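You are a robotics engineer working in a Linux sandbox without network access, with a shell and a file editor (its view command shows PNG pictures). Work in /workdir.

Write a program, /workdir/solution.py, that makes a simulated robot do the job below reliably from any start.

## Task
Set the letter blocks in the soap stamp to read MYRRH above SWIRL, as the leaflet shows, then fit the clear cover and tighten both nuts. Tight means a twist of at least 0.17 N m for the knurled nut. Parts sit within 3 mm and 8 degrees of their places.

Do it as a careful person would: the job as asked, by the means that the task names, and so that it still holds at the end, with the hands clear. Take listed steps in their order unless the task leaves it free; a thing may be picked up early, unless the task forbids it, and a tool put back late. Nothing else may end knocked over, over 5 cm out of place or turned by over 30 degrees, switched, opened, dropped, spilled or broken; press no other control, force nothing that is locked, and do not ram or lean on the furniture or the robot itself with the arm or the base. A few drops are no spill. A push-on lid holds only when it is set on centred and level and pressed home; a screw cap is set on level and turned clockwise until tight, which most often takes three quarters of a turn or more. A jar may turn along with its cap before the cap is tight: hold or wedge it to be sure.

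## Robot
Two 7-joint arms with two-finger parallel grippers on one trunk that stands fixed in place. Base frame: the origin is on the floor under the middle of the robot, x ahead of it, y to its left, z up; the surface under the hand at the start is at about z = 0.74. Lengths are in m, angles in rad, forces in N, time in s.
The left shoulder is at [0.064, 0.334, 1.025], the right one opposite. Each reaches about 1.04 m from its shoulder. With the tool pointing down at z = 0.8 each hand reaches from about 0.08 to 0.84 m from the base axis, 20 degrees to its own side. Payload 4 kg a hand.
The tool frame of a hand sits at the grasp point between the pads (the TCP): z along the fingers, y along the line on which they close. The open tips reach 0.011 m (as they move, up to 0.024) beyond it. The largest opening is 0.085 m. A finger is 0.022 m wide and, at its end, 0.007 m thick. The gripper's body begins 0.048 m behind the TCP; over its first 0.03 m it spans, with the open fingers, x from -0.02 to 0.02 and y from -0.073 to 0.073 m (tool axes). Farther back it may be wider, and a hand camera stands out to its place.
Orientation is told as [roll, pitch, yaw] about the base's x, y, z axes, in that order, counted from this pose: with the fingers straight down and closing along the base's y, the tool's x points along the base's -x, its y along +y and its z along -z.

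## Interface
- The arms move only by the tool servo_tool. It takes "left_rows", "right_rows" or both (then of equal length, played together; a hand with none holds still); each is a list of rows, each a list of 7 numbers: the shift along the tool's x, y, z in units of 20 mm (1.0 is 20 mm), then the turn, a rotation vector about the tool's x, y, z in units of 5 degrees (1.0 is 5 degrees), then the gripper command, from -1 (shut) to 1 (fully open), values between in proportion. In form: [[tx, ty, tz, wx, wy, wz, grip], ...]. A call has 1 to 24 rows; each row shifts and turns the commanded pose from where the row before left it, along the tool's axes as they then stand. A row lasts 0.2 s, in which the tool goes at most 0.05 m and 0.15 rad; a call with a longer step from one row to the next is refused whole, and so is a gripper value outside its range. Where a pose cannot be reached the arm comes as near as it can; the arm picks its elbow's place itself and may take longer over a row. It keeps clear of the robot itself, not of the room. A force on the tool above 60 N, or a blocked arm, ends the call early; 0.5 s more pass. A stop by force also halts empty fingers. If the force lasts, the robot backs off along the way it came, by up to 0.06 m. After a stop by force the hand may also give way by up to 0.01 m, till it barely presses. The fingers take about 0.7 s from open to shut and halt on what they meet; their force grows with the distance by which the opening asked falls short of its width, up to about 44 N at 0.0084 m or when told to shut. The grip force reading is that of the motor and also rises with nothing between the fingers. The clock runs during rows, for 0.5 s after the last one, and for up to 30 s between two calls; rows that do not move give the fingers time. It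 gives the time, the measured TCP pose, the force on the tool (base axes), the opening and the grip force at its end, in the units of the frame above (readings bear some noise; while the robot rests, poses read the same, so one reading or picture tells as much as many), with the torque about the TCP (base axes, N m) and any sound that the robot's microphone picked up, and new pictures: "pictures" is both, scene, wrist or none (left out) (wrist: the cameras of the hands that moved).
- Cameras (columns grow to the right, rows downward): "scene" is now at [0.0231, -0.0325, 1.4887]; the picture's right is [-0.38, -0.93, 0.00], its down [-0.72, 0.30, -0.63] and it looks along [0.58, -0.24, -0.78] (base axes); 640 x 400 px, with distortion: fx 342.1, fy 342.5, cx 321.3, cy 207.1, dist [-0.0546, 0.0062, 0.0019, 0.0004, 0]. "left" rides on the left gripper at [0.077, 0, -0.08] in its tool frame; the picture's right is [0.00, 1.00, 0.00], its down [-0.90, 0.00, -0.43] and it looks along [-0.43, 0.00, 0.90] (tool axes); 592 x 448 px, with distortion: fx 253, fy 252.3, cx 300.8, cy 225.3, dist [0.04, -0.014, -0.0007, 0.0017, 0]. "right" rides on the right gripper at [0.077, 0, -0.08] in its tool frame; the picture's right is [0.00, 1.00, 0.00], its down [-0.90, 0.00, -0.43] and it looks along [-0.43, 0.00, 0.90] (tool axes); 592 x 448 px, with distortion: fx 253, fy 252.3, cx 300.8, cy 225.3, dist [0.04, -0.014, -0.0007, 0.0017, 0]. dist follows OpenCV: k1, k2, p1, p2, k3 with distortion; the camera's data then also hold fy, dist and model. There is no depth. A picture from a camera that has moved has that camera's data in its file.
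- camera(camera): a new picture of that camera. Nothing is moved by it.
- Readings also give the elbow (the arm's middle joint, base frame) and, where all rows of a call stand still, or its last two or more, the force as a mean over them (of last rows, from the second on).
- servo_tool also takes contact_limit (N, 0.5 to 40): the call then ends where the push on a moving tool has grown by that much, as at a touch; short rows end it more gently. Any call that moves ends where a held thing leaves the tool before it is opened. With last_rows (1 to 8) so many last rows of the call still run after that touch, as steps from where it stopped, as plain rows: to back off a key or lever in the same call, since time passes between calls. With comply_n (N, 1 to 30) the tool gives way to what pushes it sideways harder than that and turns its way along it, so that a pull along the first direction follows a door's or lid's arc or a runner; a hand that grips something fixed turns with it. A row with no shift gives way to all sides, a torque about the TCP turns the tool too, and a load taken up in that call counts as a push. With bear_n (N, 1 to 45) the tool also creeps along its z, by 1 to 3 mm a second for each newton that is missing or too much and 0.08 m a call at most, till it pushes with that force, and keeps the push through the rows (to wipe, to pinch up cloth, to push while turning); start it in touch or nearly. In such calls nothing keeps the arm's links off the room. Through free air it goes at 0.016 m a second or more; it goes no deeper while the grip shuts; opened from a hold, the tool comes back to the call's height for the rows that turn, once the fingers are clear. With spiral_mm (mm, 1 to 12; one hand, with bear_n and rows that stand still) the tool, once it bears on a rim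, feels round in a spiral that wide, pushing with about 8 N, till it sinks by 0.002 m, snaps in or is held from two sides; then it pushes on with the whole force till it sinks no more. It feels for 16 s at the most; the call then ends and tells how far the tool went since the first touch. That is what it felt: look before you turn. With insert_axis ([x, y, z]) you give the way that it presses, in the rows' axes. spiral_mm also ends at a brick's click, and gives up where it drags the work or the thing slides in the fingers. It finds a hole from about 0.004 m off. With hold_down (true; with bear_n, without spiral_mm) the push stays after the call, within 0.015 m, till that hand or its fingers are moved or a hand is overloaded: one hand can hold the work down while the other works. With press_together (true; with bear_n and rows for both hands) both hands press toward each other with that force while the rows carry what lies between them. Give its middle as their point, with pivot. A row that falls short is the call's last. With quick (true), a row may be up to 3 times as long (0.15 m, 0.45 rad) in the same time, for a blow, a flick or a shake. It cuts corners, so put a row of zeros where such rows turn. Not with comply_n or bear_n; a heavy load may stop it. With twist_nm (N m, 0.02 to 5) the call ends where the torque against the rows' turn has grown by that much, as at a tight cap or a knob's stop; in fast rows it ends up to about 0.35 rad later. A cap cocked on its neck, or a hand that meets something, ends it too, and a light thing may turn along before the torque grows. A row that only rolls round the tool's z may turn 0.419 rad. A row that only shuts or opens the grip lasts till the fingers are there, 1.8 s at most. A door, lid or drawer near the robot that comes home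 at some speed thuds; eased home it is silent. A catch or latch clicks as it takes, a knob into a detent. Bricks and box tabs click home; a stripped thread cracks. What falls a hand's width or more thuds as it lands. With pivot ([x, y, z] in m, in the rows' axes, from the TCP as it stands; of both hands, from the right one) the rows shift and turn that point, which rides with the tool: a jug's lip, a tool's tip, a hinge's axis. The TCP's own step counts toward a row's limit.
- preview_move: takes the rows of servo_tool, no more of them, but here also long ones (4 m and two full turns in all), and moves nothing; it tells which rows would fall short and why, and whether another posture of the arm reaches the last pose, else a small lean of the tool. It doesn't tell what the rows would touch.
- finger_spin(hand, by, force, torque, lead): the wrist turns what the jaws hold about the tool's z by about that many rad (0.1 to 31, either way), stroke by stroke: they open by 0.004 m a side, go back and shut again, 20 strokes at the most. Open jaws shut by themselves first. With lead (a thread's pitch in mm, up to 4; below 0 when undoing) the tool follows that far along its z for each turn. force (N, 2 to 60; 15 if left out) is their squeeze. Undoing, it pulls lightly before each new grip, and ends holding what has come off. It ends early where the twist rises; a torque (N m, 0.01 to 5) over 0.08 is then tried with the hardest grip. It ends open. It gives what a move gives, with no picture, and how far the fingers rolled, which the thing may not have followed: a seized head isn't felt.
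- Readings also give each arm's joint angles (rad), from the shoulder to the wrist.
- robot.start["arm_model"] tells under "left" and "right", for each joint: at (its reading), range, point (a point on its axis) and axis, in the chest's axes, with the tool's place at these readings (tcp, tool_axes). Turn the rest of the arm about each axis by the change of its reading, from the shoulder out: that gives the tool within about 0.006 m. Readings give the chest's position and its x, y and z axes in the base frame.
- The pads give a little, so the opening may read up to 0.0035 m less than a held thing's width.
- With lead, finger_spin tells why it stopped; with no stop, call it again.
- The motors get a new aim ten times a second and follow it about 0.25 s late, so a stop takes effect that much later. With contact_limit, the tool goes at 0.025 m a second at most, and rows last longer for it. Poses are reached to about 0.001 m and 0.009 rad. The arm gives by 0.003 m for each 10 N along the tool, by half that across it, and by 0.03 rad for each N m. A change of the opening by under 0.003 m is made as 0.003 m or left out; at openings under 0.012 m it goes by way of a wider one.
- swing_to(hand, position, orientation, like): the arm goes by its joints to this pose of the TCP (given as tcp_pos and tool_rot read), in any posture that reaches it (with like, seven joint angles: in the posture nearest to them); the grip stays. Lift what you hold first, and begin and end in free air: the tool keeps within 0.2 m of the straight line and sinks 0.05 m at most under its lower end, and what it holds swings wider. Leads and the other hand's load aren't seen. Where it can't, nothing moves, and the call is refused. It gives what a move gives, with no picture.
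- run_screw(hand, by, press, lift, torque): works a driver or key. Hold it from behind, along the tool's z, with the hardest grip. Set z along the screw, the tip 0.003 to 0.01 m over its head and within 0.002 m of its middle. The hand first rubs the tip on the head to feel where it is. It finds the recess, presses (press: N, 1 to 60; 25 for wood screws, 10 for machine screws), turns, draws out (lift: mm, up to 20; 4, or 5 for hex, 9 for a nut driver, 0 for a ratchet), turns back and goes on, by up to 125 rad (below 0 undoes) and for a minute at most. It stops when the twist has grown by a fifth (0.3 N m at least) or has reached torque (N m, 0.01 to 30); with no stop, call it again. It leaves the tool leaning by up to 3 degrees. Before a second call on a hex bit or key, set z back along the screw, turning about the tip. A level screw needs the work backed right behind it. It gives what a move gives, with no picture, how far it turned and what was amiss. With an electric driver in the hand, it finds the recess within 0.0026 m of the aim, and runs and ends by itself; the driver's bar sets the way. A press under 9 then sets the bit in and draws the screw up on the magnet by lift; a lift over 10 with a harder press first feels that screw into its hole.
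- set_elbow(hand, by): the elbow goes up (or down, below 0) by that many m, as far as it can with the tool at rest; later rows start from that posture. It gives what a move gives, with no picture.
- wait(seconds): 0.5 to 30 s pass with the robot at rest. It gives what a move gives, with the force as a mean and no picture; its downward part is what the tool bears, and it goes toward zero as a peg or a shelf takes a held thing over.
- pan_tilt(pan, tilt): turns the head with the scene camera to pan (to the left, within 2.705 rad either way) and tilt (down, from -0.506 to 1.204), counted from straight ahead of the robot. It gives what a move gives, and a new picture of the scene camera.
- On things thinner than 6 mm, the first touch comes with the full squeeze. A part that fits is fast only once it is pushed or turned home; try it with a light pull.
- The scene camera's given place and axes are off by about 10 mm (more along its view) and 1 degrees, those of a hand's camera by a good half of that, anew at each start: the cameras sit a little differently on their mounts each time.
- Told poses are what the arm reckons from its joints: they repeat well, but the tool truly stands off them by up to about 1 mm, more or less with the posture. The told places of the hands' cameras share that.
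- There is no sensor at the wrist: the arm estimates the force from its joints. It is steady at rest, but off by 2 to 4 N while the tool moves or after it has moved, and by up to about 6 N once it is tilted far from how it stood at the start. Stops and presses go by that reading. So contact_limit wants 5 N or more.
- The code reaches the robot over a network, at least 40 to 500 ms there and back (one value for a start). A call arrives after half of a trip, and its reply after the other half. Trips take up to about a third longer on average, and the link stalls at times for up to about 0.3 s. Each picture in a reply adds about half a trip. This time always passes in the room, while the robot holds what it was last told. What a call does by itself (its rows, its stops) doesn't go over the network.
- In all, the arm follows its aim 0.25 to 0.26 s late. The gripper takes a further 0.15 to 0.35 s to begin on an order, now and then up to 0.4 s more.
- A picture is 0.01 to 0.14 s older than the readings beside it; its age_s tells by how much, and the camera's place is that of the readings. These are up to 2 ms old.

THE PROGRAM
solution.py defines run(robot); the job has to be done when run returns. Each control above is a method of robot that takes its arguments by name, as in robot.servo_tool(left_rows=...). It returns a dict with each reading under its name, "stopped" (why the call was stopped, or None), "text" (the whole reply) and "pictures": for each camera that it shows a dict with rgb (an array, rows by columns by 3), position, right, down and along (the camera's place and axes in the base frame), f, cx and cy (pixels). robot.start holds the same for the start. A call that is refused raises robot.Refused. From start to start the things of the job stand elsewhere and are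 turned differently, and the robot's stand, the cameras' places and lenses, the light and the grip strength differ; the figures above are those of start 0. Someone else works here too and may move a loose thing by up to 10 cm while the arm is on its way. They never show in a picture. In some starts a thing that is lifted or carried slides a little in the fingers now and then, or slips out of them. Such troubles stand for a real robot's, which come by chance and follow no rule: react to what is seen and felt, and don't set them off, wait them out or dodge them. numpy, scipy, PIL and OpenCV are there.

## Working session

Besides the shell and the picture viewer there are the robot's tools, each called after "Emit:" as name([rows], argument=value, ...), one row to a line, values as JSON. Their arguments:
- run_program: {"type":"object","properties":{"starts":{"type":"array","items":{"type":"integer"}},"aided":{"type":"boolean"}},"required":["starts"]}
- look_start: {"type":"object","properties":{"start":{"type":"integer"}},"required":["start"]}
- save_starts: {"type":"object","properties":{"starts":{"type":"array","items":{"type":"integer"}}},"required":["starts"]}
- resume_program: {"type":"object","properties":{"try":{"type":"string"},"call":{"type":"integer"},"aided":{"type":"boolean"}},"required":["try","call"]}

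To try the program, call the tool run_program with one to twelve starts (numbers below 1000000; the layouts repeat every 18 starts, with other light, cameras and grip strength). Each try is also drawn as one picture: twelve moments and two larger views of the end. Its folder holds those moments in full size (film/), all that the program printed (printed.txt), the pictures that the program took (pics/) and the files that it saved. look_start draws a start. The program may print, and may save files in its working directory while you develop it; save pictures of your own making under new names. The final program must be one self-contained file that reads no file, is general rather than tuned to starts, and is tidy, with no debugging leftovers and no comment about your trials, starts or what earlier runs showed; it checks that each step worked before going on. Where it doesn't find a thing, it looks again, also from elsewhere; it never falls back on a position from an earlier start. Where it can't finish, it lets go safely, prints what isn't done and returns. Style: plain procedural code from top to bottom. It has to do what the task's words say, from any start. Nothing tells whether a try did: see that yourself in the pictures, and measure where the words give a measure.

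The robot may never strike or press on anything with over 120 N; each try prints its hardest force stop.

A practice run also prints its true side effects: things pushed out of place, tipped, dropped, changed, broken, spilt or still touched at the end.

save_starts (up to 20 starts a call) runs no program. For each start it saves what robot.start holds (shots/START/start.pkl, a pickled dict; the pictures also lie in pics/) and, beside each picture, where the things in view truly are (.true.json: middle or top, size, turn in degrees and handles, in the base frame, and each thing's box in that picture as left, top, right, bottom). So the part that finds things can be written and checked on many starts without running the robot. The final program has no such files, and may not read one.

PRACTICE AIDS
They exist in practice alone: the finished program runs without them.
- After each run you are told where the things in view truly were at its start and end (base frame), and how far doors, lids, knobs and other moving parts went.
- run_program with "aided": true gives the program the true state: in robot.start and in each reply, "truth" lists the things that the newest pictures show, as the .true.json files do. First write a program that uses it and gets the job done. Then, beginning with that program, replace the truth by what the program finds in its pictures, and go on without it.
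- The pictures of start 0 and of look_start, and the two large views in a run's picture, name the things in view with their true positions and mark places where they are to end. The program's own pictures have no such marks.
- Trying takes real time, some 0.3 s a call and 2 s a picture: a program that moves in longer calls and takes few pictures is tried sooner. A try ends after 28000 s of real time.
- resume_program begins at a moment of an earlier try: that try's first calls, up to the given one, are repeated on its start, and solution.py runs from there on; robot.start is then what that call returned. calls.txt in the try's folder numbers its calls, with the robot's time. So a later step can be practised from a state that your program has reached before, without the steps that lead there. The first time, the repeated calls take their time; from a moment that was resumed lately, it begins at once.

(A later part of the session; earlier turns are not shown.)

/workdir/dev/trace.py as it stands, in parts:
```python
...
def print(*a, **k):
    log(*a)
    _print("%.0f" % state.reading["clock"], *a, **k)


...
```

View /tmp/v.png

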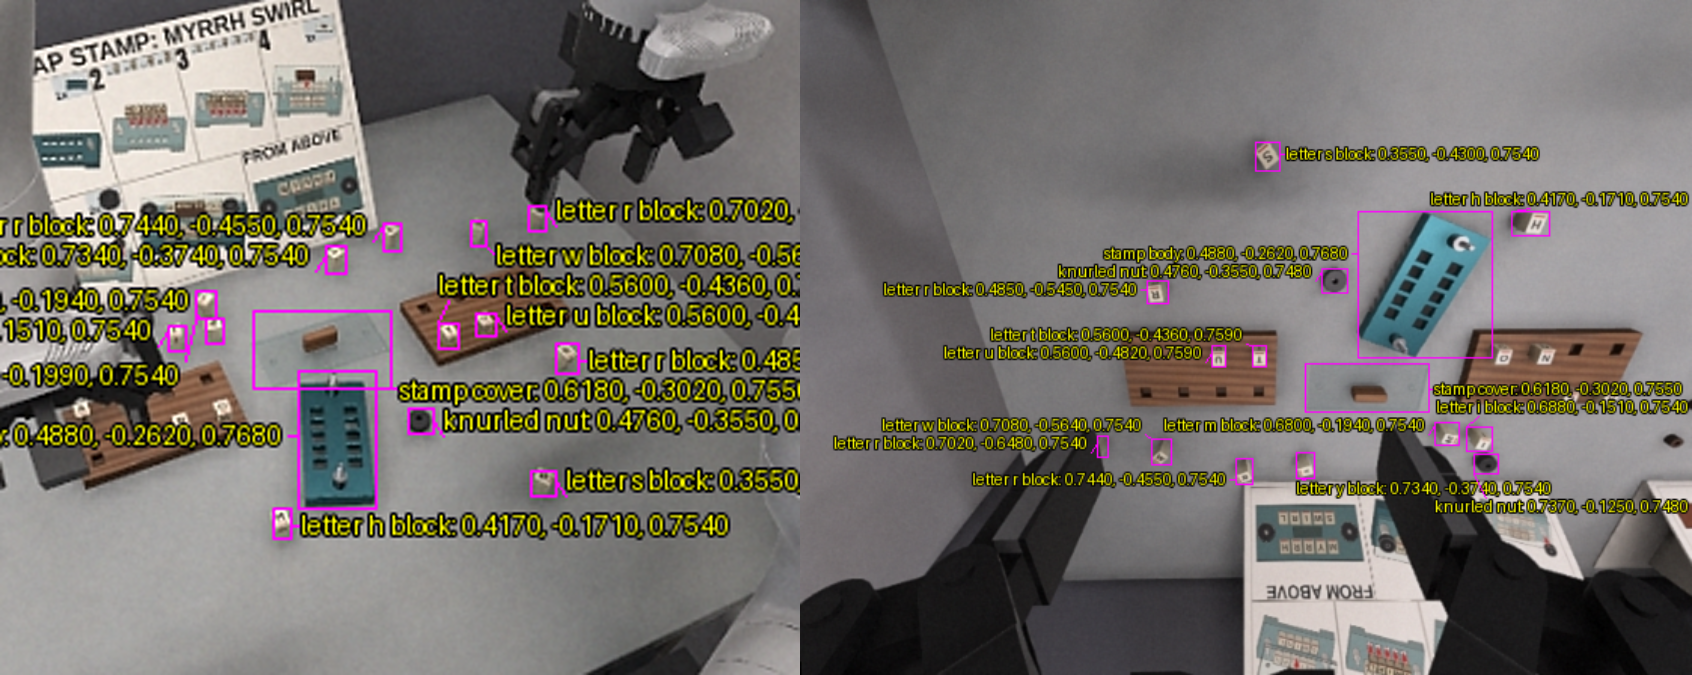

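Emit:
run_program(starts=[2,3,4,5,6,7])

```text
start 2: the program ran to its end; ended at 1016 s after 301 calls; force stops 0; side effects: none; picture: runs/027_start2/film.png
truly, at the start (base frame, m): stamp body middle [0.408, -0.416, 0.768], turned 101.0 degrees; letter m block middle [0.507, -0.272, 0.754], turned 74.0 degrees; letter y block middle [0.54, -0.456, 0.754], turned 168.0 degrees; letter r block middle [0.717, -0.46, 0.754], turned -17.0 degrees; letter r block middle [0.512, -0.593, 0.754], turned 25.0 degrees; letter h block middle [0.708, -0.172, 0.754], turned -88.0 degrees; letter s block middle [0.5, -0.461, 0.754], turned 107.0 degrees; letter w block middle [0.776, -0.658, 0.754], turned 142.0 degrees; letter i block middle [0.718, -0.416, 0.754], turned -19.0 degrees; letter r block middle [0.438, -0.255, 0.754], turned 39.0 degrees; letter l block middle [0.541, -0.374, 0.754], turned -9.0 degrees; stamp cover middle [0.633, -0.381, 0.755], turned 91.0 degrees; knurled nut middle [0.492, -0.333, 0.748], turned 4.0 degrees; knurled nut middle [0.407, -0.65, 0.748], turned -88.0 degrees; spacer ring middle [0.491, 0.013, 0.745], turned -90.0 degrees; spacer ring middle [0.496, 0.07, 0.745], turned -90.0 degrees
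truly, at the end (base frame, m): stamp body middle [0.383, -0.218, 0.768], turned -91.0 degrees; letter m block middle [0.365, -0.251, 0.76], turned 90.0 degrees; letter y block middle [0.365, -0.235, 0.76], turned 89.0 degrees; letter r block middle [0.401, -0.202, 0.76], turned 89.0 degrees; letter r block middle [0.365, -0.202, 0.76], turned 89.0 degrees; letter h block middle [0.366, -0.185, 0.76], turned 89.0 degrees; letter s block middle [0.401, -0.252, 0.76], turned 89.0 degrees; letter w block middle [0.401, -0.235, 0.76], turned 89.0 degrees; letter i block middle [0.401, -0.219, 0.76], turned 89.0 degrees; letter r block middle [0.365, -0.218, 0.76], turned 89.0 degrees; letter l block middle [0.402, -0.186, 0.76], turned 89.0 degrees; stamp cover middle [0.383, -0.218, 0.79], turned -90.0 degrees; knurled nut middle [0.384, -0.16, 0.791], turned -3.0 degrees; knurled nut middle [0.382, -0.276, 0.791], turned 81.0 degrees; dish slat middle [0.508, 0.42, 0.744], turned -88.0 degrees; letter t block middle [0.56, -0.536, 0.759], turned -90.0 degrees
1010 Done: the stamp reads MYRRH above SWIRL, the cover is on and both nuts are tight.

start 3: the program ran to its end; ended at 1069 s after 312 calls; force stops 0; side effects: none; picture: runs/027_start3/film.png
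truly, at the start (base frame, m): stamp body middle [0.478, -0.341, 0.768], turned 89.0 degrees; letter m block middle [0.711, -0.241, 0.754], turned 90.0 degrees; letter y block middle [0.677, -0.639, 0.754], turned 177.0 degrees; letter r block middle [0.45, -0.615, 0.754], turned 135.0 degrees; letter r block middle [0.711, -0.487, 0.754], turned 169.0 degrees; letter h block middle [0.467, -0.233, 0.754], turned 122.0 degrees; letter s block middle [0.736, -0.632, 0.754], turned 83.0 degrees; letter w block middle [0.427, -0.449, 0.754], turned 57.0 degrees; letter i block middle [0.698, -0.087, 0.754], turned 127.0 degrees; letter r block middle [0.386, -0.454, 0.754], turned -163.0 degrees; letter l block middle [0.372, -0.146, 0.754], turned 140.0 degrees; stamp cover middle [0.646, -0.36, 0.755], turned -88.0 degrees; knurled nut middle [0.408, -0.091, 0.748], turned 178.0 degrees; knurled nut middle [0.796, -0.586, 0.748], turned -83.0 degrees; letter n block middle [0.56, -0.168, 0.759], turned -90.0 degrees; letter o block middle [0.56, -0.214, 0.759], turned -90.0 degrees
truly, at the end (base frame, m): stamp body middle [0.382, -0.219, 0.768], turned -91.0 degrees; letter m block middle [0.364, -0.252, 0.76], turned 89.0 degrees; letter y block middle [0.364, -0.235, 0.76], turned 89.0 degrees; letter r block middle [0.4, -0.203, 0.76], turned 89.0 degrees; letter r block middle [0.365, -0.202, 0.76], turned 89.0 degrees; letter h block middle [0.365, -0.186, 0.76], turned 89.0 degrees; letter s block middle [0.4, -0.252, 0.76], turned 89.0 degrees; letter w block middle [0.4, -0.236, 0.76], turned 89.0 degrees; letter i block middle [0.4, -0.219, 0.76], turned 89.0 degrees; letter r block middle [0.364, -0.219, 0.76], turned 89.0 degrees; letter l block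 middle [0.401, -0.186, 0.76], turned 89.0 degrees; stamp cover middle [0.383, -0.219, 0.79], turned 89.0 degrees; knurled nut middle [0.383, -0.161, 0.791], turned -69.0 degrees; knurled nut middle [0.382, -0.277, 0.791], turned 121.0 degrees; letter t block middle [0.56, -0.486, 0.759], turned -90.0 degrees; dowelled rail middle [0.578, 0.27, 0.799], turned -90.0 degrees
136 Trying again to set Y in socket 2: the fingers did not close on the part as they should.
1060 Done: the stamp reads MYRRH above SWIRL, the cover is on and both nuts are tight.

start 4: the program ran to its end; ended at 1078 s after 358 calls; force stops 0; side effects: none; picture: runs/027_start4/film.png
truly, at the start (base frame, m): stamp body middle [0.538, -0.408, 0.768], turned -90.0 degrees; letter m block middle [0.421, -0.211, 0.754], turned -12.0 degrees; letter y block middle [0.456, -0.539, 0.754], turned -124.0 degrees; letter r block middle [0.405, -0.727, 0.754], turned -15.0 degrees; letter r block middle [0.454, -0.432, 0.754], turned -84.0 degrees; letter h block middle [0.697, -0.243, 0.754], turned -39.0 degrees; letter s block middle [0.532, -0.719, 0.749], turned -57.0 degrees; letter w block middle [0.672, -0.638, 0.754], turned -43.0 degrees; letter i block middle [0.471, -0.111, 0.754], turned -46.0 degrees; letter r block middle [0.724, -0.668, 0.754], turned -72.0 degrees; letter l block middle [0.431, -0.322, 0.754], turned -95.0 degrees; stamp cover middle [0.646, -0.403, 0.755], turned -92.0 degrees; knurled nut middle [0.634, -0.054, 0.748], turned -70.0 degrees; knurled nut middle [0.689, -0.709, 0.748], turned -101.0 degrees; spacer ring middle [0.491, 0.013, 0.745], turned -90.0 degrees; spacer ring middle [0.496, 0.07, 0.745], turned -90.0 degrees
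truly, at the end (base frame, m): stamp body middle [0.38, -0.217, 0.768], turned 85.0 degrees; letter m block middle [0.359, -0.249, 0.76], turned 86.0 degrees; letter y block middle [0.361, -0.232, 0.76], turned 85.0 degrees; letter r block middle [0.399, -0.202, 0.76], turned 86.0 degrees; letter r block middle [0.362, -0.216, 0.76], turned 86.0 degrees; letter h block middle [0.365, -0.183, 0.76], turned 85.0 degrees; letter s block middle [0.395, -0.251, 0.76], turned 86.0 degrees; letter w block middle [0.397, -0.235, 0.76], turned 85.0 degrees; letter i block middle [0.398, -0.218, 0.76], turned 85.0 degrees; letter r block middle [0.364, -0.199, 0.76], turned 85.0 degrees; letter l block middle [0.401, -0.186, 0.76], turned 86.0 degrees; stamp cover middle [0.38, -0.217, 0.79], turned 85.0 degrees; knurled nut middle [0.384, -0.16, 0.791], turned -79.0 degrees; knurled nut middle [0.375, -0.275, 0.791], turned 127.0 degrees; dish slat middle [0.508, 0.42, 0.744], turned -88.0 degrees; letter t block middle [0.551, -0.532, 0.759], turned -93.0 degrees
199 Trying again to set R in socket 3: the fingers did not close on the part as they should.
340 Trying again to set W in socket 7: the part slipped out of the fingers.
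1068 Done: the stamp reads MYRRH above SWIRL, the cover is on and both nuts are tight.

start 5: the program ran to its end; ended at 1100 s after 443 calls; force stops 0; side effects: none; picture: runs/027_start5/film.png
truly, at the start (base frame, m): stamp body middle [0.617, -0.432, 0.768], turned -21.0 degrees; letter m block middle [0.5, -0.124, 0.754], turned 118.0 degrees; letter y block middle [0.478, -0.67, 0.754], turned 57.0 degrees; letter r block middle [0.782, -0.545, 0.754], turned -7.0 degrees; letter r block middle [0.751, -0.375, 0.754], turned -14.0 degrees; letter h block middle [0.726, -0.268, 0.754], turned -163.0 degrees; letter s block middle [0.565, -0.749, 0.754], turned 135.0 degrees; letter w block middle [0.703, -0.754, 0.754], turned 6.0 degrees; letter i block middle [0.768, -0.284, 0.754], turned 131.0 degrees; letter r block middle [0.445, -0.362, 0.754], turned -34.0 degrees; letter l block middle [0.609, -0.041, 0.754], turned 79.0 degrees; stamp cover middle [0.426, -0.221, 0.755], turned -25.0 degrees; knurled nut middle [0.555, -0.035, 0.748], turned -34.0 degrees; knurled nut middle [0.451, -0.552, 0.748], turned -102.0 degrees; letter t block middle [0.61, -0.536, 0.759], turned -90.0 degrees; letter u block middle [0.61, -0.582, 0.759], turned -90.0 degrees
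truly, at the end (base frame, m): stamp body middle [0.366, -0.213, 0.768], turned -109.0 degrees; letter m block middle [0.339, -0.238, 0.76], turned 71.0 degrees; letter y block middle [0.344, -0.223, 0.76], turned 70.0 degrees; letter r block middle [0.389, -0.204, 0.76], turned 71.0 degrees; letter r block middle [0.349, -0.208, 0.76], turned 70.0 degrees; letter h block middle [0.36, -0.176, 0.76], turned 71.0 degrees; letter s block middle [0.373, -0.25, 0.76], turned 70.0 degrees; letter w block middle [0.378, -0.235, 0.76], turned 71.0 degrees; letter i block middle [0.383, -0.219, 0.76], turned 71.0 degrees; letter r block middle [0.355, -0.192, 0.76], turned 70.0 degrees; letter l block middle [0.394, -0.188, 0.76], turned 70.0 degrees; stamp cover middle [0.366, -0.213, 0.79], turned -109.0 degrees; knurled nut middle [0.347, -0.268, 0.791], turned 123.0 degrees; knurled nut middle [0.451, -0.552, 0.748], turned -102.0 degrees; dish slat middle [0.558, 0.42, 0.744], turned -87.0 degrees; letter t block middle [0.61, -0.536, 0.759], turned -90.0 degrees
769 Trying again to tighten nut 1: the nut did not come tight on the cover.
1094 Not done, as a nut was not found. Still to do: tighten nut 1, and the steps after it.

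start 6: the program ran to its end; ended at 989 s after 284 calls; force stops 0; side effects: none; picture: runs/027_start6/film.png
truly, at the start (base frame, m): stamp body middle [0.538, -0.25, 0.768], turned -90.0 degrees; letter m block middle [0.615, -0.192, 0.754], turned -177.0 degrees; letter y block middle [0.721, -0.508, 0.754], turned -131.0 degrees; letter r block middle [0.451, -0.439, 0.754], turned 168.0 degrees; letter r block middle [0.619, -0.235, 0.754], turned 140.0 degrees; letter h block middle [0.716, -0.085, 0.754], turned -1.0 degrees; letter s block middle [0.491, -0.469, 0.754], turned -119.0 degrees; letter w block middle [0.615, -0.3, 0.754], turned -110.0 degrees; letter i block middle [0.425, 0.047, 0.754], turned -3.0 degrees; letter r block middle [0.667, -0.513, 0.754], turned -144.0 degrees; letter l block middle [0.48, -0.086, 0.754], turned -37.0 degrees; stamp cover middle [0.686, -0.301, 0.755], turned -90.0 degrees; knurled nut middle [0.436, -0.281, 0.748], turned -172.0 degrees; knurled nut middle [0.392, -0.3, 0.748], turned 86.0 degrees; letter n block middle [0.56, -0.068, 0.759], turned -90.0 degrees; letter o block middle [0.56, -0.114, 0.759], turned -90.0 degrees
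truly, at the end (base frame, m): stamp body middle [0.385, -0.177, 0.768], turned 89.0 degrees; letter m block middle [0.367, -0.21, 0.76], turned 89.0 degrees; letter y block middle [0.367, -0.193, 0.76], turned 89.0 degrees; letter r block middle [0.368, -0.16, 0.76], turned 89.0 degrees; letter r block middle [0.367, -0.177, 0.76], turned 89.0 degrees; letter h block middle [0.368, -0.144, 0.76], turned 89.0 degrees; letter s block middle [0.403, -0.21, 0.76], turned 89.0 degrees; letter w block middle [0.403, -0.194, 0.76], turned 90.0 degrees; letter i block middle [0.403, -0.177, 0.76], turned 89.0 degrees; letter r block middle [0.403, -0.16, 0.76], turned 89.0 degrees; letter l block middle [0.403, -0.144, 0.76], turned 89.0 degrees; stamp cover middle [0.385, -0.177, 0.79], turned 89.0 degrees; knurled nut middle [0.386, -0.119, 0.791], turned -117.0 degrees; knurled nut middle [0.384, -0.235, 0.791], turned -146.0 degrees; spacer ring middle [0.496, 0.22, 0.745], turned -90.0 degrees; letter u block middle [0.56, -0.432, 0.759], turned -90.0 degrees
980 Done: the stamp reads MYRRH above SWIRL, the cover is on and both nuts are tight.

start 7: the program ran to its end; ended at 991 s after 298 calls; force stops 0; side effects: none; picture: runs/027_start7/film.png
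truly, at the start (base frame, m): stamp body middle [0.538, -0.41, 0.768], turned -93.0 degrees; letter m block middle [0.412, -0.401, 0.754], turned 171.0 degrees; letter y block middle [0.364, -0.527, 0.754], turned 115.0 degrees; letter r block middle [0.684, -0.531, 0.754], turned 165.0 degrees; letter r block middle [0.621, -0.726, 0.754], turned 71.0 degrees; letter h block middle [0.541, -0.064, 0.754], turned -36.0 degrees; letter s block middle [0.447, -0.364, 0.754], turned -31.0 degrees; letter w block middle [0.618, -0.482, 0.754], turned 144.0 degrees; letter i block middle [0.407, -0.36, 0.754], turned 49.0 degrees; letter r block middle [0.627, -0.372, 0.754], turned -164.0 degrees; letter l block middle [0.477, -0.242, 0.754], turned -172.0 degrees; stamp cover middle [0.703, -0.296, 0.755], turned 76.0 degrees; knurled nut middle [0.792, -0.148, 0.748], turned 61.0 degrees; knurled nut middle [0.353, -0.589, 0.748], turned -28.0 degrees; letter u block middle [0.56, -0.582, 0.759], turned -90.0 degrees; spacer ring middle [0.491, 0.013, 0.745], turned -90.0 degrees
truly, at the end (base frame, m): stamp body middle [0.383, -0.217, 0.768], turned 91.0 degrees; letter m block middle [0.365, -0.251, 0.76], turned 91.0 degrees; letter y block middle [0.365, -0.234, 0.76], turned 91.0 degrees; letter r block middle [0.365, -0.201, 0.76], turned 91.0 degrees; letter r block middle [0.4, -0.201, 0.76], turned 91.0 degrees; letter h block middle [0.364, -0.185, 0.76], turned 91.0 degrees; letter s block middle [0.401, -0.25, 0.76], turned 91.0 degrees; letter w block middle [0.401, -0.234, 0.76], turned 91.0 degrees; letter i block middle [0.401, -0.217, 0.76], turned 91.0 degrees; letter r block middle [0.365, -0.218, 0.76], turned 91.0 degrees; letter l block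 middle [0.4, -0.184, 0.76], turned 91.0 degrees; stamp cover middle [0.382, -0.218, 0.79], turned -89.0 degrees; knurled nut middle [0.384, -0.275, 0.791], turned -95.0 degrees; knurled nut middle [0.382, -0.159, 0.791], turned -36.0 degrees; dish slat middle [0.508, 0.42, 0.744], turned -88.0 degrees; dowelled rail middle [0.578, 0.22, 0.799], turned -90.0 degrees
984 Done: the stamp reads MYRRH above SWIRL, the cover is on and both nuts are tight.
```

```bash
cd /workdir; cat > dev/sumr.py <<'EOF'
"""sumr.py NNN: the unusual lines of the traces of a run"""
import sys, glob, re
for d in sorted(glob.glob(f'/workdir/runs/{sys.argv[1]}_start*'), key=lambda d: int(d.split('start')[-1])):
    L = open(d + '/trace.txt').read().splitlines()
    print('==', d.split('/')[-1], 'spirals', sum(' spiral ' in l for l in L), 'high', sum('high carry' in l for l in L), 'put_downs', sum('>put_down' in l for l in L))
    for l in L:
        if any(w in l for w in ('Trying', 'STOPPED', 'SOUND', 'Not done', '>rescue', '>raise_up', '>unscrew', 'refused', '>search', 'While')):
            print('  ', l[:190])
        if ' things ' in l and not l.split('things ')[1].startswith('HILMRRRSWY') or ' things ' in l and l.count('upright') != 3 or ' things ' in l and l.count('(') != 3:
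            print('  ', l[:190])
EOF
python3 dev/sumr.py 027; grep -A32 ">tighten_nut" runs/027_start5/trace.txt | head -50 | cut -c1-200
```

```text
== 027_start2 spirals 1 high 1 put_downs 3
== 027_start3 spirals 0 high 1 put_downs 3
     135.5 Trying again to set Y in socket 2: the fingers did not close on the part as they should.
     147.5 >search ('find_stamp', array([ 0.478, -0.341,  0.758]))
== 027_start4 spirals 1 high 0 put_downs 6
      70.0 things HILMRRRWY AENOTU [('nut', 'upright'), ('cover', 'upright'), ('nut', 'upright'), ('block', 'face')]
      70.0 >raise_up block  face [ 0.526 -0.723  0.749] -147 s0.96
     112.7 >raise_up block  face [ 0.3847 -0.5595  0.749 ] 90 s0.96
     198.7 Trying again to set R in socket 3: the fingers did not close on the part as they should.
     206.1 >search ('find_stamp', array([ 0.538, -0.408,  0.758]))
     337.9 STOPPED stopped in row 10 (right hand): the held thing left the tool; the commanded pose is now the measured one [0.6513, -0.5305, 0.8143]
     340.5 Trying again to set W in socket 7: the part slipped out of the fingers.
     345.3 >search ('find_stamp', array([ 0.538, -0.407,  0.758]))
== 027_start5 spirals 0 high 0 put_downs 3
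     716.4 STOPPED the grip shut on nothing [0.3785, -0.2692, 0.8113]
     769.2 >unscrew 
     769.2 Trying again to tighten nut 1: the nut did not come tight on the cover.
     792.7 >search ('find_stamp', array([ 0.367, -0.213,  0.758]))
     795.1 >search ('gather', array([ 0.385, -0.277,  0.817]))
     886.8 >rescue ('nut', 0.0, array([ 0.38460447, -0.27670763,  0.81748678]))
     891.8 >rescue ('nut', 2.356194490192345, array([ 0.38460447, -0.27670763,  0.81748678]))
     892.7 >rescue ('nut', 4.71238898038469, array([ 0.38460447, -0.27670763,  0.81748678]))
     893.6 >rescue ('nut', 7.0685834705770345, array([ 0.38460447, -0.27670763,  0.81748678]))
     894.6 >search ('gather', array([ 0.385, -0.277,  0.817]))
     984.1 >rescue ('nut', 0.0, array([ 0.38460447, -0.27670763,  0.81748678]))
     989.2 >rescue ('nut', 2.356194490192345, array([ 0.38460447, -0.27670763,  0.81748678]))
     990.1 >rescue ('nut', 4.71238898038469, array([ 0.38460447, -0.27670763,  0.81748678]))
     991.1 >rescue ('nut', 7.0685834705770345, array([ 0.38460447, -0.27670763,  0.81748678]))
     992.1 >search ('gather', array([ 0.385, -0.277,  0.817]))
    1086.0 >rescue ('nut', 0.0, array([ 0.38460447, -0.27670763,  0.81748678]))
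    1091.2 >rescue ('nut', 2.356194490192345, array([ 0.38460447, -0.27670763,  0.81748678]))
    1092.1 >rescue ('nut', 4.71238898038469, array([ 0.38460447, -0.27670763,  0.81748678]))
    1093.1 >rescue ('nut', 7.0685834705770345, array([ 0.38460447, -0.27670763,  0.81748678]))
    1094.0 Not done, as a nut was not found. Still to do: tighten nut 1, and the steps after it.
== 027_start6 spirals 1 high 0 put_downs 2
     427.0 >raise_up nut  cone [ 0.4368 -0.2802  0.7527] -46 s0.98
== 027_start7 spirals 0 high 0 put_downs 3
     730.2 >search ('gather', array([ 0.585, -0.34 ,  0.756]))
  476.1 >tighten_nut 
  476.1 >move_stamp (0, 'body  upright [ 0.6169 -0.4316  0.758 ] 158 s1.00')
  476.1 >take body  upright [ 0.6169 -0.4316  0.758 ] 158 s1.00 turn 0.00 lean 0.00 room 0.028
  479.2 refit 1.0 127 [0.0004 0.0015]
  484.2 >put_down body
  491.1 carried 26 [ 0.   0.1 -0.4] 0.003 z 0.782 0.782 [ 0.2  0.2  0.3  0.  -0.4 -0.1  0.4]
  499.9 >take nut  upright [ 0.5548 -0.034   0.756 ] 0 s0.99 turn 3.67 lean 0.00 room 0.041
  520.1 carried 37 [-0.1 -0.5 -0.1] 0.003 z 0.836 0.836 [ 0.5  0.3  0.8  0.1 -0.6  0.   0.7]
  520.1 refit 1.0 52 [0.0016 0.0066]
  531.1 left 0.0056 [-1.2, 0.2, 3.3]
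  531.1 refit 1.0 52 [0.0002 0.0021]
  532.1 above [-0.5 -0.2  0.3]
  534.7 down [ 0.2 -0.2  0.4] [1.2, 0.3, 1.7]
  594.5 spin 12.566 None [ 0.3841     -0.2767      0.81638752] -1.649 0.038
  655.7 spin 12.566 None [ 0.3844     -0.2763      0.81398752] -1.681 0.0376
  715.6 spin 12.566 None [ 0.3827     -0.2759      0.81248752] -1.703 0.0376
  716.4 STOPPED the grip shut on nothing [0.3785, -0.2692, 0.8113]
  769.2 spin 4.102 the grip shut on nothing [ 0.3785     -0.2692      0.80938752] -2.091 0.0
  769.2 >unscrew 
  769.2 Trying again to tighten nut 1: the nut did not come tight on the cover.
  792.7 >search ('find_stamp', array([ 0.367, -0.213,  0.758]))
  795.1 >tighten_nut 
  795.1 >search ('gather', array([ 0.385, -0.277,  0.817]))
  886.8 >rescue ('nut', 0.0, array([ 0.38460447, -0.27670763,  0.81748678]))
  891.8 >rescue ('nut', 2.356194490192345, array([ 0.38460447, -0.27670763,  0.81748678]))
  892.7 >rescue ('nut', 4.71238898038469, array([ 0.38460447, -0.27670763,  0.81748678]))
  893.6 >rescue ('nut', 7.0685834705770345, array([ 0.38460447, -0.27670763,  0.81748678]))
  894.6 >search ('gather', array([ 0.385, -0.277,  0.817]))
  984.1 >rescue ('nut', 0.0, array([ 0.38460447, -0.27670763,  0.81748678]))
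  989.2 >rescue ('nut', 2.356194490192345, array([ 0.38460447, -0.27670763,  0.81748678]))
  990.1 >rescue ('nut', 4.71238898038469, array([ 0.38460447, -0.27670763,  0.81748678]))
  991.1 >rescue ('nut', 7.0685834705770345, array([ 0.38460447, -0.27670763,  0.81748678]))
  992.1 >search ('gather', array([ 0.385, -0.277,  0.817]))
 1086.0 >rescue ('nut', 0.0, array([ 0.38460447, -0.27670763,  0.81748678]))
 1091.2 >rescue ('nut', 2.356194490192345, array([ 0.38460447, -0.27670763,  0.81748678]))
 1092.1 >rescue ('nut', 4.71238898038469, array([ 0.38460447, -0.27670763,  0.81748678]))
 1093.1 >rescue ('nut', 7.0685834705770345, array([ 0.38460447, -0.27670763,  0.81748678]))
 1094.0 Not done, as a nut was not found. Still to do: tighten nut 1, and the steps after it.
```

```bash
cd /workdir && grep finger_spin runs/027_start5/calls.txt; grep -B3 finger_spin runs/027_start5/calls.txt | tail -5; grep -h " spin " runs/027_start*/trace.txt | grep -v "None" | cut -c1-30,78-150; head -40 dev/t21.py; grep -n -A22 "def steady_stamp" src_run020/p*.py | cut -d- -f3- | head -40
```

```text
257 594.5 s finger_spin
259 655.7 s finger_spin
261 715.6 s finger_spin
263 769.2 s finger_spin
259 655.7 s finger_spin
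260 656.4 s servo_tool
261 715.6 s finger_spin
262 716.4 s servo_tool
263 769.2 s finger_spin
  704.5 spin 0.367 the twist a31     -0.2766      0.81154575] -2.173 0.0371
  717.1 spin 0.017 the twist a26     -0.2767      0.81164575] -2.29 0.0365
  987.3 spin 0.646 the twist a39     -0.278       0.81134575] -1.51 0.0371
  999.0 spin 0.035 the twist a2      -0.2772      0.81144575] -1.604 0.0371
  717.6 spin 0.192 the twist a65     -0.3985      0.81171165] -1.805 0.0376
  729.6 spin 0.017 the twist a48     -0.3974      0.81201165] -1.874 0.0376
 1036.8 spin 0.367 the twist a32     -0.2768      0.81121165] -2.159 0.0372
 1049.2 spin 0.035 the twist a28     -0.2765      0.81131165] -2.267 0.0364
  738.5 spin 0.192 the twist a53     -0.277       0.81129856] -2.028 0.0376
  750.4 spin 0.017 the twist a46     -0.2765      0.81129856] -2.107 0.0376
 1044.0 spin 0.192 the twist a35     -0.2774      0.81209856] -2.028 0.0376
 1057.9 spin 0.628 the twist a14     -0.2766      0.81189856] -2.625 0.0368
  769.2 spin 4.102 the grip sh752] -2.091 0.0
  657.0 spin 0.384 the twist a42     -0.2159      0.81181259] -2.353 0.0371
  669.4 spin 0.035 the twist a3      -0.2163      0.81181259] -2.44 0.0371
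  956.4 spin 0.367 the twist a46     -0.236       0.81211259] -2.243 0.0371
  968.6 spin 0.035 the twist a45     -0.2351      0.81191259] -2.372 0.0365
  654.4 spin 0.646 the twist a4      -0.2761      0.81198548] -1.569 0.0372
  668.3 spin 0.506 the twist a02     -0.2748      0.81218548] -2.068 0.0364
  961.9 spin 0.471 the twist a34     -0.279       0.81218548] -1.436 0.0372
  974.2 spin 0.035 the twist a28     -0.279       0.81198548] -1.538 0.0364
from data import *
init(0); st = S.state
def surf(solids): return np.vstack([S.box(*np.linspace(s.min(0), s.max(0), 5).T) for s in solids])
for x in (0.385, 0.445, 0.505):
  for y in (-0.1, -0.18, -0.26, -0.35):
    row = []
    for yaw in (68, 90, 112):
        b = S.level_place(x, y, 0.758, np.radians(yaw)); p = S.two_hand_plan(b, 0)
        if p is None: row.append('-'); continue
        left, ry = p; near = S.nut_place(b, 0)[0]; pts = S.to_base(left, surf(S.hand_solids(0.03)))
        gap = min(S.hand_clearance((near + 0.016 * S.UP, S.tool_frame(ry + s)), 0.038, pts) for s in np.linspace(-0.3, 2.5, 8))
        ql = S.find_posture('left', [S.drawn_back(left, 0.1), left]); qr = S.find_posture('right', [(near + 0.08 * S.UP, S.tool_frame(ry))])
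        A = S.forward_kinematics('left', ql)[1]; B = S.forward_kinematics('right', qr)[1]
        seg = lambda P: np.vstack([np.linspace(P[1], P[3], 8), np.linspace(P[3], P[5], 8)])
        d = np.linalg.norm(seg(A)[:, None] - seg(B), axis=2).min()
        row.append('gap %.3f arms %.2f j7 %.1f dy %.1f Lq %s' % (gap, d, qr[6], ry - np.radians(yaw) + 1.25, ql[[4,5,6]].round(1)))
    print(x, y, ' | '.join(row))
src_run020/p7.py:143:def steady_stamp(left):
    """Pinches the far stud, or the nut on it, with the left hand."""
    set_opening(0.042, "left")
    if not travel(raised(left, 0.07), "left", then=[left]) or not glide(left, "left", step=0.006, contact_limit=8):
        raise Mishap("the left hand did not get to the stud")
    set_opening(0.0, "left")
    log("left", opening("left"), state.reading["left_wrist_force"])
    if opening("left") < 3 * MM:
        raise Mishap("the left hand missed the stud")


def free_stamp():
    if state.grip["left"] < 0.9:
        set_opening(0.042, "left")
        glide(raised(state.aim["left"], 0.07), "left", step=0.015)
        park("left")
        set_opening(FULL_OPENING, "left")


def spin(angle):
    reply = take_reading(state.robot.finger_spin(hand="right", by=angle, force=15, torque=0.27, lead=1.0))
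    state.aim["right"], state.grip["right"] = tool_place(), 2 * opening() / FULL_OPENING - 1
    log("spin", reply["clock"], reply.get("fingers rolled"), reply["stopped"], tool_place()[0], joints("right")[6])
```

```bash
cd /workdir && cat > solution.py <<'EOF'
import numpy as np
def run(robot):
    out = open("trace.txt", "w")
    def show(tag, r):
        print(tag, round(r["clock"], 1), "pos", r["right_tcp_pos"], "yaw", round(r["right_tool_rot"][2], 3), "w", r["right_width"], "gf", r["right_grasp_force"], "F", r["right_wrist_force"], "T", r["right_torque"], "L", r["left_wrist_force"], r["left_torque"], r["left_grasp_force"], r["stopped"], file=out, flush=True)
    show("start", robot.start)
    r = robot.servo_tool(right_rows=[[0, 0, 0, 0, 0, 0, -1]]); show("shut", r)
    for i in range(16):
        r = robot.servo_tool(right_rows=[[0, 0, 0, 0, 0, 0.7, -1]] * 2 + [[0, 0, 0, 0, 0, 0, -1]] * 2); show("roll", r)
    r = robot.servo_tool(right_rows=[[0, 0, 0, 0, 0, 0, -0.1]]); show("open", r)
EOF
```

```text
(no output)
```

Emit:
resume_program(try="027_start5", call=262)

```text
start 5: the program ran to its end; ended at 741 s after 18 calls; force stops 0; side effects: st frame is still touched; picture: runs/028_start5/film.png
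truly, at the start (base frame, m): stamp body middle [0.617, -0.432, 0.768], turned -21.0 degrees; letter m block middle [0.5, -0.124, 0.754], turned 118.0 degrees; letter y block middle [0.478, -0.67, 0.754], turned 57.0 degrees; letter r block middle [0.782, -0.545, 0.754], turned -7.0 degrees; letter r block middle [0.751, -0.375, 0.754], turned -14.0 degrees; letter h block middle [0.726, -0.268, 0.754], turned -163.0 degrees; letter s block middle [0.565, -0.749, 0.754], turned 135.0 degrees; letter w block middle [0.703, -0.754, 0.754], turned 6.0 degrees; letter i block middle [0.768, -0.284, 0.754], turned 131.0 degrees; letter r block middle [0.445, -0.362, 0.754], turned -34.0 degrees; letter l block middle [0.609, -0.041, 0.754], turned 79.0 degrees; stamp cover middle [0.426, -0.221, 0.755], turned -25.0 degrees; knurled nut middle [0.555, -0.035, 0.748], turned -34.0 degrees; knurled nut middle [0.451, -0.552, 0.748], turned -102.0 degrees; letter t block middle [0.61, -0.536, 0.759], turned -90.0 degrees; letter u block middle [0.61, -0.582, 0.759], turned -90.0 degrees
truly, at the end (base frame, m): stamp body middle [0.382, -0.218, 0.768], turned -93.0 degrees; letter m block middle [0.362, -0.25, 0.76], turned 87.0 degrees; letter y block middle [0.363, -0.234, 0.76], turned 86.0 degrees; letter r block middle [0.401, -0.203, 0.76], turned 86.0 degrees; letter r block middle [0.364, -0.217, 0.76], turned 87.0 degrees; letter h block middle [0.365, -0.184, 0.76], turned 87.0 degrees; letter s block middle [0.398, -0.252, 0.76], turned 87.0 degrees; letter w block middle [0.399, -0.236, 0.76], turned 87.0 degrees; letter i block middle [0.4, -0.22, 0.76], turned 87.0 degrees; letter r block middle [0.365, -0.201, 0.76], turned 86.0 degrees; letter l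 block middle [0.402, -0.187, 0.76], turned 86.0 degrees; stamp cover middle [0.382, -0.218, 0.79], turned -93.0 degrees; knurled nut middle [0.379, -0.276, 0.791], turned 140.0 degrees; knurled nut middle [0.451, -0.552, 0.748], turned -102.0 degrees; letter o block middle [0.61, -0.264, 0.759], turned -90.0 degrees; spacer ring middle [0.541, 0.013, 0.745], turned -90.0 degrees
```

```bash
cd /workdir && cat runs/028_start5/trace.txt
```

```text
start 716.4 pos [0.3845, -0.2767, 0.8133] yaw 0.97 w 0.0376 gf 0.0 F [-0.6, 0.9, -0.3] T [-0.15, -0.14, -0.06] L [-0.4, -0.2, 2.9] [0.14, -0.36, 0.54] 23.9 None
shut 717.7 pos [0.3842, -0.2766, 0.8132] yaw 0.971 w 0.0245 gf 24.8 F [-1.0, 0.9, -0.2] T [-0.01, -0.17, 0.0] L [-0.9, -1.1, 2.8] [0.12, -0.31, 0.61] 24.3 None
roll 719.1 pos [0.3841, -0.2765, 0.8132] yaw 0.852 w 0.0245 gf 24.4 F [-0.3, -1.1, 1.0] T [0.36, 0.15, -0.01] L [-0.5, -1.5, 2.8] [0.13, -0.38, 0.6] 23.6 None
roll 720.5 pos [0.3841, -0.2767, 0.8134] yaw 0.731 w 0.0245 gf 24.5 F [-1.5, 1.3, 0.4] T [0.04, 0.03, 0.01] L [0.5, -1.2, 2.6] [0.13, -0.36, 0.63] 23.7 None
roll 721.9 pos [0.3845, -0.2768, 0.8134] yaw 0.611 w 0.0245 gf 24.7 F [-0.8, 1.8, 0.8] T [-0.1, 0.14, 0.1] L [1.3, -1.9, 2.7] [0.14, -0.37, 0.64] 23.7 None
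roll 723.2 pos [0.3844, -0.2769, 0.8134] yaw 0.489 w 0.0248 gf 24.8 F [-0.6, 2.4, 1.6] T [-0.08, 0.29, 0.14] L [1.3, -2.2, 2.6] [0.13, -0.41, 0.62] 23.0 None
roll 724.6 pos [0.3846, -0.277, 0.8135] yaw 0.359 w 0.0248 gf 25.4 F [-2.7, 3.9, 0.4] T [-0.23, 0.05, 0.11] L [0.6, -2.6, 2.6] [0.09, -0.4, 0.64] 24.0 None
roll 726.0 pos [0.3846, -0.277, 0.8135] yaw 0.241 w 0.0245 gf 24.5 F [-0.7, 1.6, 0.7] T [-0.04, 0.07, -0.06] L [-0.4, -1.9, 2.8] [0.07, -0.34, 0.63] 23.8 None
roll 727.4 pos [0.3841, -0.277, 0.8135] yaw 0.117 w 0.0245 gf 24.4 F [-0.3, 1.6, 0.6] T [-0.24, 0.09, 0.08] L [0.4, -2.3, 2.5] [0.07, -0.36, 0.59] 24.2 None
roll 728.7 pos [0.384, -0.2769, 0.8135] yaw -0.002 w 0.0248 gf 24.7 F [-2.4, 1.6, 1.2] T [0.01, 0.19, 0.07] L [1.0, -2.2, 2.5] [0.07, -0.39, 0.64] 23.4 None
roll 730.1 pos [0.3844, -0.277, 0.8135] yaw -0.126 w 0.0248 gf 25.3 F [-1.6, 0.4, -0.4] T [0.06, 0.13, 0.06] L [0.6, -1.6, 2.6] [0.16, -0.4, 0.54] 23.5 None
roll 731.5 pos [0.385, -0.2774, 0.8135] yaw -0.25 w 0.0248 gf 24.4 F [0.2, -0.3, 0.3] T [-0.15, 0.09, -0.08] L [-0.3, -0.5, 2.7] [0.14, -0.36, 0.6] 23.9 None
roll 732.9 pos [0.3842, -0.2777, 0.8136] yaw -0.371 w 0.0245 gf 24.7 F [1.2, -1.5, 0.5] T [0.0, 0.12, -0.13] L [-0.5, 0.3, 2.6] [0.2, -0.35, 0.54] 23.9 None
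roll 734.2 pos [0.3829, -0.2776, 0.8135] yaw -0.489 w 0.0245 gf 25.8 F [0.2, -3.3, -1.0] T [0.06, 0.21, 0.18] L [0.8, 1.7, 2.6] [0.18, -0.35, 0.51] 23.9 None
roll 735.6 pos [0.3828, -0.2783, 0.8133] yaw -0.612 w 0.0248 gf 24.3 F [-1.5, -3.2, 0.4] T [0.0, 0.19, 0.1] L [1.2, 2.0, 2.6] [0.2, -0.37, 0.55] 23.8 None
roll 737.0 pos [0.3829, -0.2791, 0.8131] yaw -0.736 w 0.0248 gf 24.7 F [-1.4, -3.7, 0.4] T [-0.32, 0.27, 0.16] L [1.2, 2.9, 2.8] [0.18, -0.36, 0.54] 23.8 None
roll 738.4 pos [0.3829, -0.2788, 0.8131] yaw -0.86 w 0.0248 gf 24.9 F [-1.0, -4.4, 1.3] T [-0.25, 0.14, 0.11] L [1.2, 3.1, 2.5] [0.22, -0.4, 0.53] 23.9 None
roll 739.8 pos [0.3828, -0.2785, 0.8132] yaw -0.972 w 0.0239 gf 24.9 F [-1.9, -4.5, 1.4] T [0.01, 0.12, 0.06] L [1.2, 2.8, 2.5] [0.18, -0.41, 0.55] 23.5 None
open 740.9 pos [0.3845, -0.277, 0.813] yaw -0.978 w 0.0383 gf 0.0 F [0.4, -0.7, 0.5] T [0.04, 0.0, -0.19] L [-0.4, 0.2, 2.8] [0.11, -0.33, 0.41] 23.7 None
```

```bash
cd /workdir && cat > solution.py <<'EOF'
import numpy as np
def run(robot):
    out = open("trace.txt", "w")
    def show(tag, r):
        t = robot.camera(camera="right")["truth"]
        t = t if isinstance(t, list) else sum(t.values(), [])
        if tag == "start": print(t[0], file=out)
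        get = lambda w: [x for x in t if w in x["name"] and x["middle"][2] > 0.76]
        n, b = get("nut"), get("body")
        key = [k for k in n[0] if "turn" in k][0]
        print(tag, round(r["clock"], 1), "pos", r["right_tcp_pos"], "yaw", round(r["right_tool_rot"][2], 3), "rolled", r.get("fingers rolled"), "nut", n[0]["middle"], n[0][key], "body", b[0][key], "rel", round((n[0][key] - b[0][key]) % 360, 1), r["left_grasp_force"], (r["stopped"] or "")[:60], file=out, flush=True)
    show("start", robot.start)
    for torque, by in ((0.08, 2), (0.12, 0.5), (0.15, 0.5), (0.18, 0.5), (0.21, 0.5), (0.24, 0.5), (0.27, 0.5), (0.33, 0.5), (0.2, 0.5)):
        show("T%.2f" % torque, robot.finger_spin(hand="right", by=by, force=15, torque=torque, lead=1.0))
EOF
```

```text
(no output)
```

Emit:
resume_program(try="027_start5", call=262, aided=true)

```text
start 5: the program crashed; ended at 716 s after 1 calls; force stops 0; side effects: st frame is still touched; picture: runs/029_start5/film.png
truly, at the start (base frame, m): stamp body middle [0.617, -0.432, 0.768], turned -21.0 degrees; letter m block middle [0.5, -0.124, 0.754], turned 118.0 degrees; letter y block middle [0.478, -0.67, 0.754], turned 57.0 degrees; letter r block middle [0.782, -0.545, 0.754], turned -7.0 degrees; letter r block middle [0.751, -0.375, 0.754], turned -14.0 degrees; letter h block middle [0.726, -0.268, 0.754], turned -163.0 degrees; letter s block middle [0.565, -0.749, 0.754], turned 135.0 degrees; letter w block middle [0.703, -0.754, 0.754], turned 6.0 degrees; letter i block middle [0.768, -0.284, 0.754], turned 131.0 degrees; letter r block middle [0.445, -0.362, 0.754], turned -34.0 degrees; letter l block middle [0.609, -0.041, 0.754], turned 79.0 degrees; stamp cover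 middle [0.426, -0.221, 0.755], turned -25.0 degrees; knurled nut middle [0.555, -0.035, 0.748], turned -34.0 degrees; knurled nut middle [0.451, -0.552, 0.748], turned -102.0 degrees; letter t block middle [0.61, -0.536, 0.759], turned -90.0 degrees; letter u block middle [0.61, -0.582, 0.759], turned -90.0 degrees
truly, at the end (base frame, m): stamp body middle [0.385, -0.218, 0.768], turned -91.0 degrees; letter m block middle [0.366, -0.251, 0.76], turned 89.0 degrees; letter y block middle [0.366, -0.234, 0.76], turned 88.0 degrees; letter r block middle [0.403, -0.202, 0.76], turned 88.0 degrees; letter r block middle [0.366, -0.218, 0.76], turned 89.0 degrees; letter h block middle [0.367, -0.185, 0.76], turned 89.0 degrees; letter s block middle [0.402, -0.252, 0.76], turned 89.0 degrees; letter w block middle [0.402, -0.235, 0.76], turned 89.0 degrees; letter i block middle [0.402, -0.219, 0.76], turned 89.0 degrees; letter r block middle [0.367, -0.201, 0.76], turned 88.0 degrees; letter l block middle [0.403, -0.186, 0.76], turned 88.0 degrees; stamp cover middle [0.385, -0.218, 0.79], turned -91.0 degrees; knurled nut middle [0.383, -0.276, 0.791], turned 162.0 degrees; knurled nut middle [0.451, -0.552, 0.748], turned -102.0 degrees; letter o block middle [0.61, -0.264, 0.759], turned -90.0 degrees; letter n block middle [0.61, -0.218, 0.759], turned -90.0 degrees
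Traceback (most recent call last):
  File "solution.py", line 12, in run
    show("start", robot.start)
    ~~~~^^^^^^^^^^^^^^^^^^^^^^
  File "solution.py", line 9, in show
    n, b = get("nut"), get("body")
           ~~~^^^^^^^
  File "solution.py", line 8, in <lambda>
    get = lambda w: [x for x in t if w in x["name"] and x["middle"][2] > 0.76]
                                                        ~^^^^^^^^^^
KeyError: 'middle'
```

```bash
cd /workdir && cat runs/029_start5/trace.txt
```

```text
{'name': 'stamp body', 'centre': [0.385, -0.218, 0.768], 'size': [0.144, 0.07, 0.055], 'yaw': -91.0, 'tilt': 0, 'foot_top_z': [0.74, 0.795]}
```

```bash
cd /workdir && sed -i 's/"middle"/"centre"/g; s/if "turn" in k/if "yaw" in k/' solution.py && cp solution.py dev/x_torque.py
```

```text
(no output)
```

Emit:
resume_program(try="027_start5", call=262, aided=true)

```text
start 5: the program ran to its end; ended at 817 s after 19 calls; force stops 0; side effects: st frame is still touched; picture: runs/030_start5/film.png
truly, at the start (base frame, m): stamp body middle [0.617, -0.432, 0.768], turned -21.0 degrees; letter m block middle [0.5, -0.124, 0.754], turned 118.0 degrees; letter y block middle [0.478, -0.67, 0.754], turned 57.0 degrees; letter r block middle [0.782, -0.545, 0.754], turned -7.0 degrees; letter r block middle [0.751, -0.375, 0.754], turned -14.0 degrees; letter h block middle [0.726, -0.268, 0.754], turned -163.0 degrees; letter s block middle [0.565, -0.749, 0.754], turned 135.0 degrees; letter w block middle [0.703, -0.754, 0.754], turned 6.0 degrees; letter i block middle [0.768, -0.284, 0.754], turned 131.0 degrees; letter r block middle [0.445, -0.362, 0.754], turned -34.0 degrees; letter l block middle [0.609, -0.041, 0.754], turned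 79.0 degrees; stamp cover middle [0.426, -0.221, 0.755], turned -25.0 degrees; knurled nut middle [0.555, -0.035, 0.748], turned -34.0 degrees; knurled nut middle [0.451, -0.552, 0.748], turned -102.0 degrees; letter t block middle [0.61, -0.536, 0.759], turned -90.0 degrees; letter u block middle [0.61, -0.582, 0.759], turned -90.0 degrees
truly, at the end (base frame, m): stamp body middle [0.379, -0.218, 0.768], turned -97.0 degrees; letter m block middle [0.357, -0.249, 0.76], turned 83.0 degrees; letter y block middle [0.359, -0.232, 0.76], turned 83.0 degrees; letter r block middle [0.398, -0.204, 0.76], turned 83.0 degrees; letter r block middle [0.361, -0.216, 0.76], turned 83.0 degrees; letter h block middle [0.365, -0.183, 0.76], turned 83.0 degrees; letter s block middle [0.393, -0.253, 0.76], turned 84.0 degrees; letter w block middle [0.395, -0.236, 0.76], turned 83.0 degrees; letter i block middle [0.397, -0.22, 0.76], turned 84.0 degrees; letter r block middle [0.363, -0.199, 0.76], turned 83.0 degrees; letter l block middle [0.4, -0.187, 0.76], turned 83.0 degrees; stamp cover middle [0.379, -0.218, 0.79], turned -97.0 degrees; knurled nut middle [0.372, -0.275, 0.791], turned 138.0 degrees; letter o block middle [0.61, -0.264, 0.759], turned -90.0 degrees; letter n block middle [0.61, -0.218, 0.759], turned -90.0 degrees; letter holder middle [0.638, -0.195, 0.748], turned -90.0 degrees
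```

```bash
cd /workdir && cat runs/030_start5/trace.txt
```

```text
{'name': 'stamp body', 'centre': [0.385, -0.218, 0.768], 'size': [0.144, 0.07, 0.055], 'yaw': -91.0, 'tilt': 0, 'foot_top_z': [0.74, 0.795]}
start 716.4 pos [0.3845, -0.2767, 0.8133] yaw 0.97 rolled None nut [0.383, -0.276, 0.791] 162.0 body -91.0 rel 253.0 23.9 
T0.08 728.1 pos [0.3841, -0.2766, 0.8132] yaw 0.96 rolled 0.017 nut [0.385, -0.277, 0.791] 161.0 body -91.0 rel 252.0 23.8 the twist at the wrist rose to the torque asked for
T0.12 739.7 pos [0.3839, -0.2765, 0.8131] yaw 0.932 rolled 0.0 nut [0.384, -0.277, 0.791] 158.0 body -91.0 rel 249.0 23.6 the twist at the wrist rose to the torque asked for
T0.15 751.2 pos [0.3839, -0.2763, 0.8131] yaw 0.906 rolled 0.035 nut [0.384, -0.277, 0.791] 157.0 body -91.0 rel 248.0 23.6 the twist at the wrist rose to the torque asked for
T0.18 762.8 pos [0.384, -0.2763, 0.8131] yaw 0.859 rolled 0.035 nut [0.384, -0.276, 0.791] 154.0 body -90.0 rel 244.0 23.5 the twist at the wrist rose to the torque asked for
T0.21 774.9 pos [0.3835, -0.2764, 0.8133] yaw 0.735 rolled 0.035 nut [0.384, -0.277, 0.791] 148.0 body -91.0 rel 239.0 23.5 the twist at the wrist rose to the torque asked for
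T0.24 786.6 pos [0.3835, -0.276, 0.8136] yaw 0.639 rolled 0.035 nut [0.383, -0.277, 0.791] 144.0 body -91.0 rel 235.0 23.4 the twist at the wrist rose to the torque asked for
T0.27 798.2 pos [0.3824, -0.2746, 0.8136] yaw 0.574 rolled 0.035 nut [0.381, -0.277, 0.791] 143.0 body -92.0 rel 235.0 23.9 the twist at the wrist rose to the torque asked for
T0.33 804.7 pos [0.3822, -0.2741, 0.8136] yaw 0.075 rolled 0.506 nut [0.375, -0.276, 0.791] 139.0 body -95.0 rel 234.0 23.9 
T0.20 817.0 pos [0.3822, -0.275, 0.8137] yaw -0.002 rolled 0.035 nut [0.372, -0.275, 0.791] 138.0 body -97.0 rel 235.0 23.4 the twist at the wrist rose to the torque asked for
```

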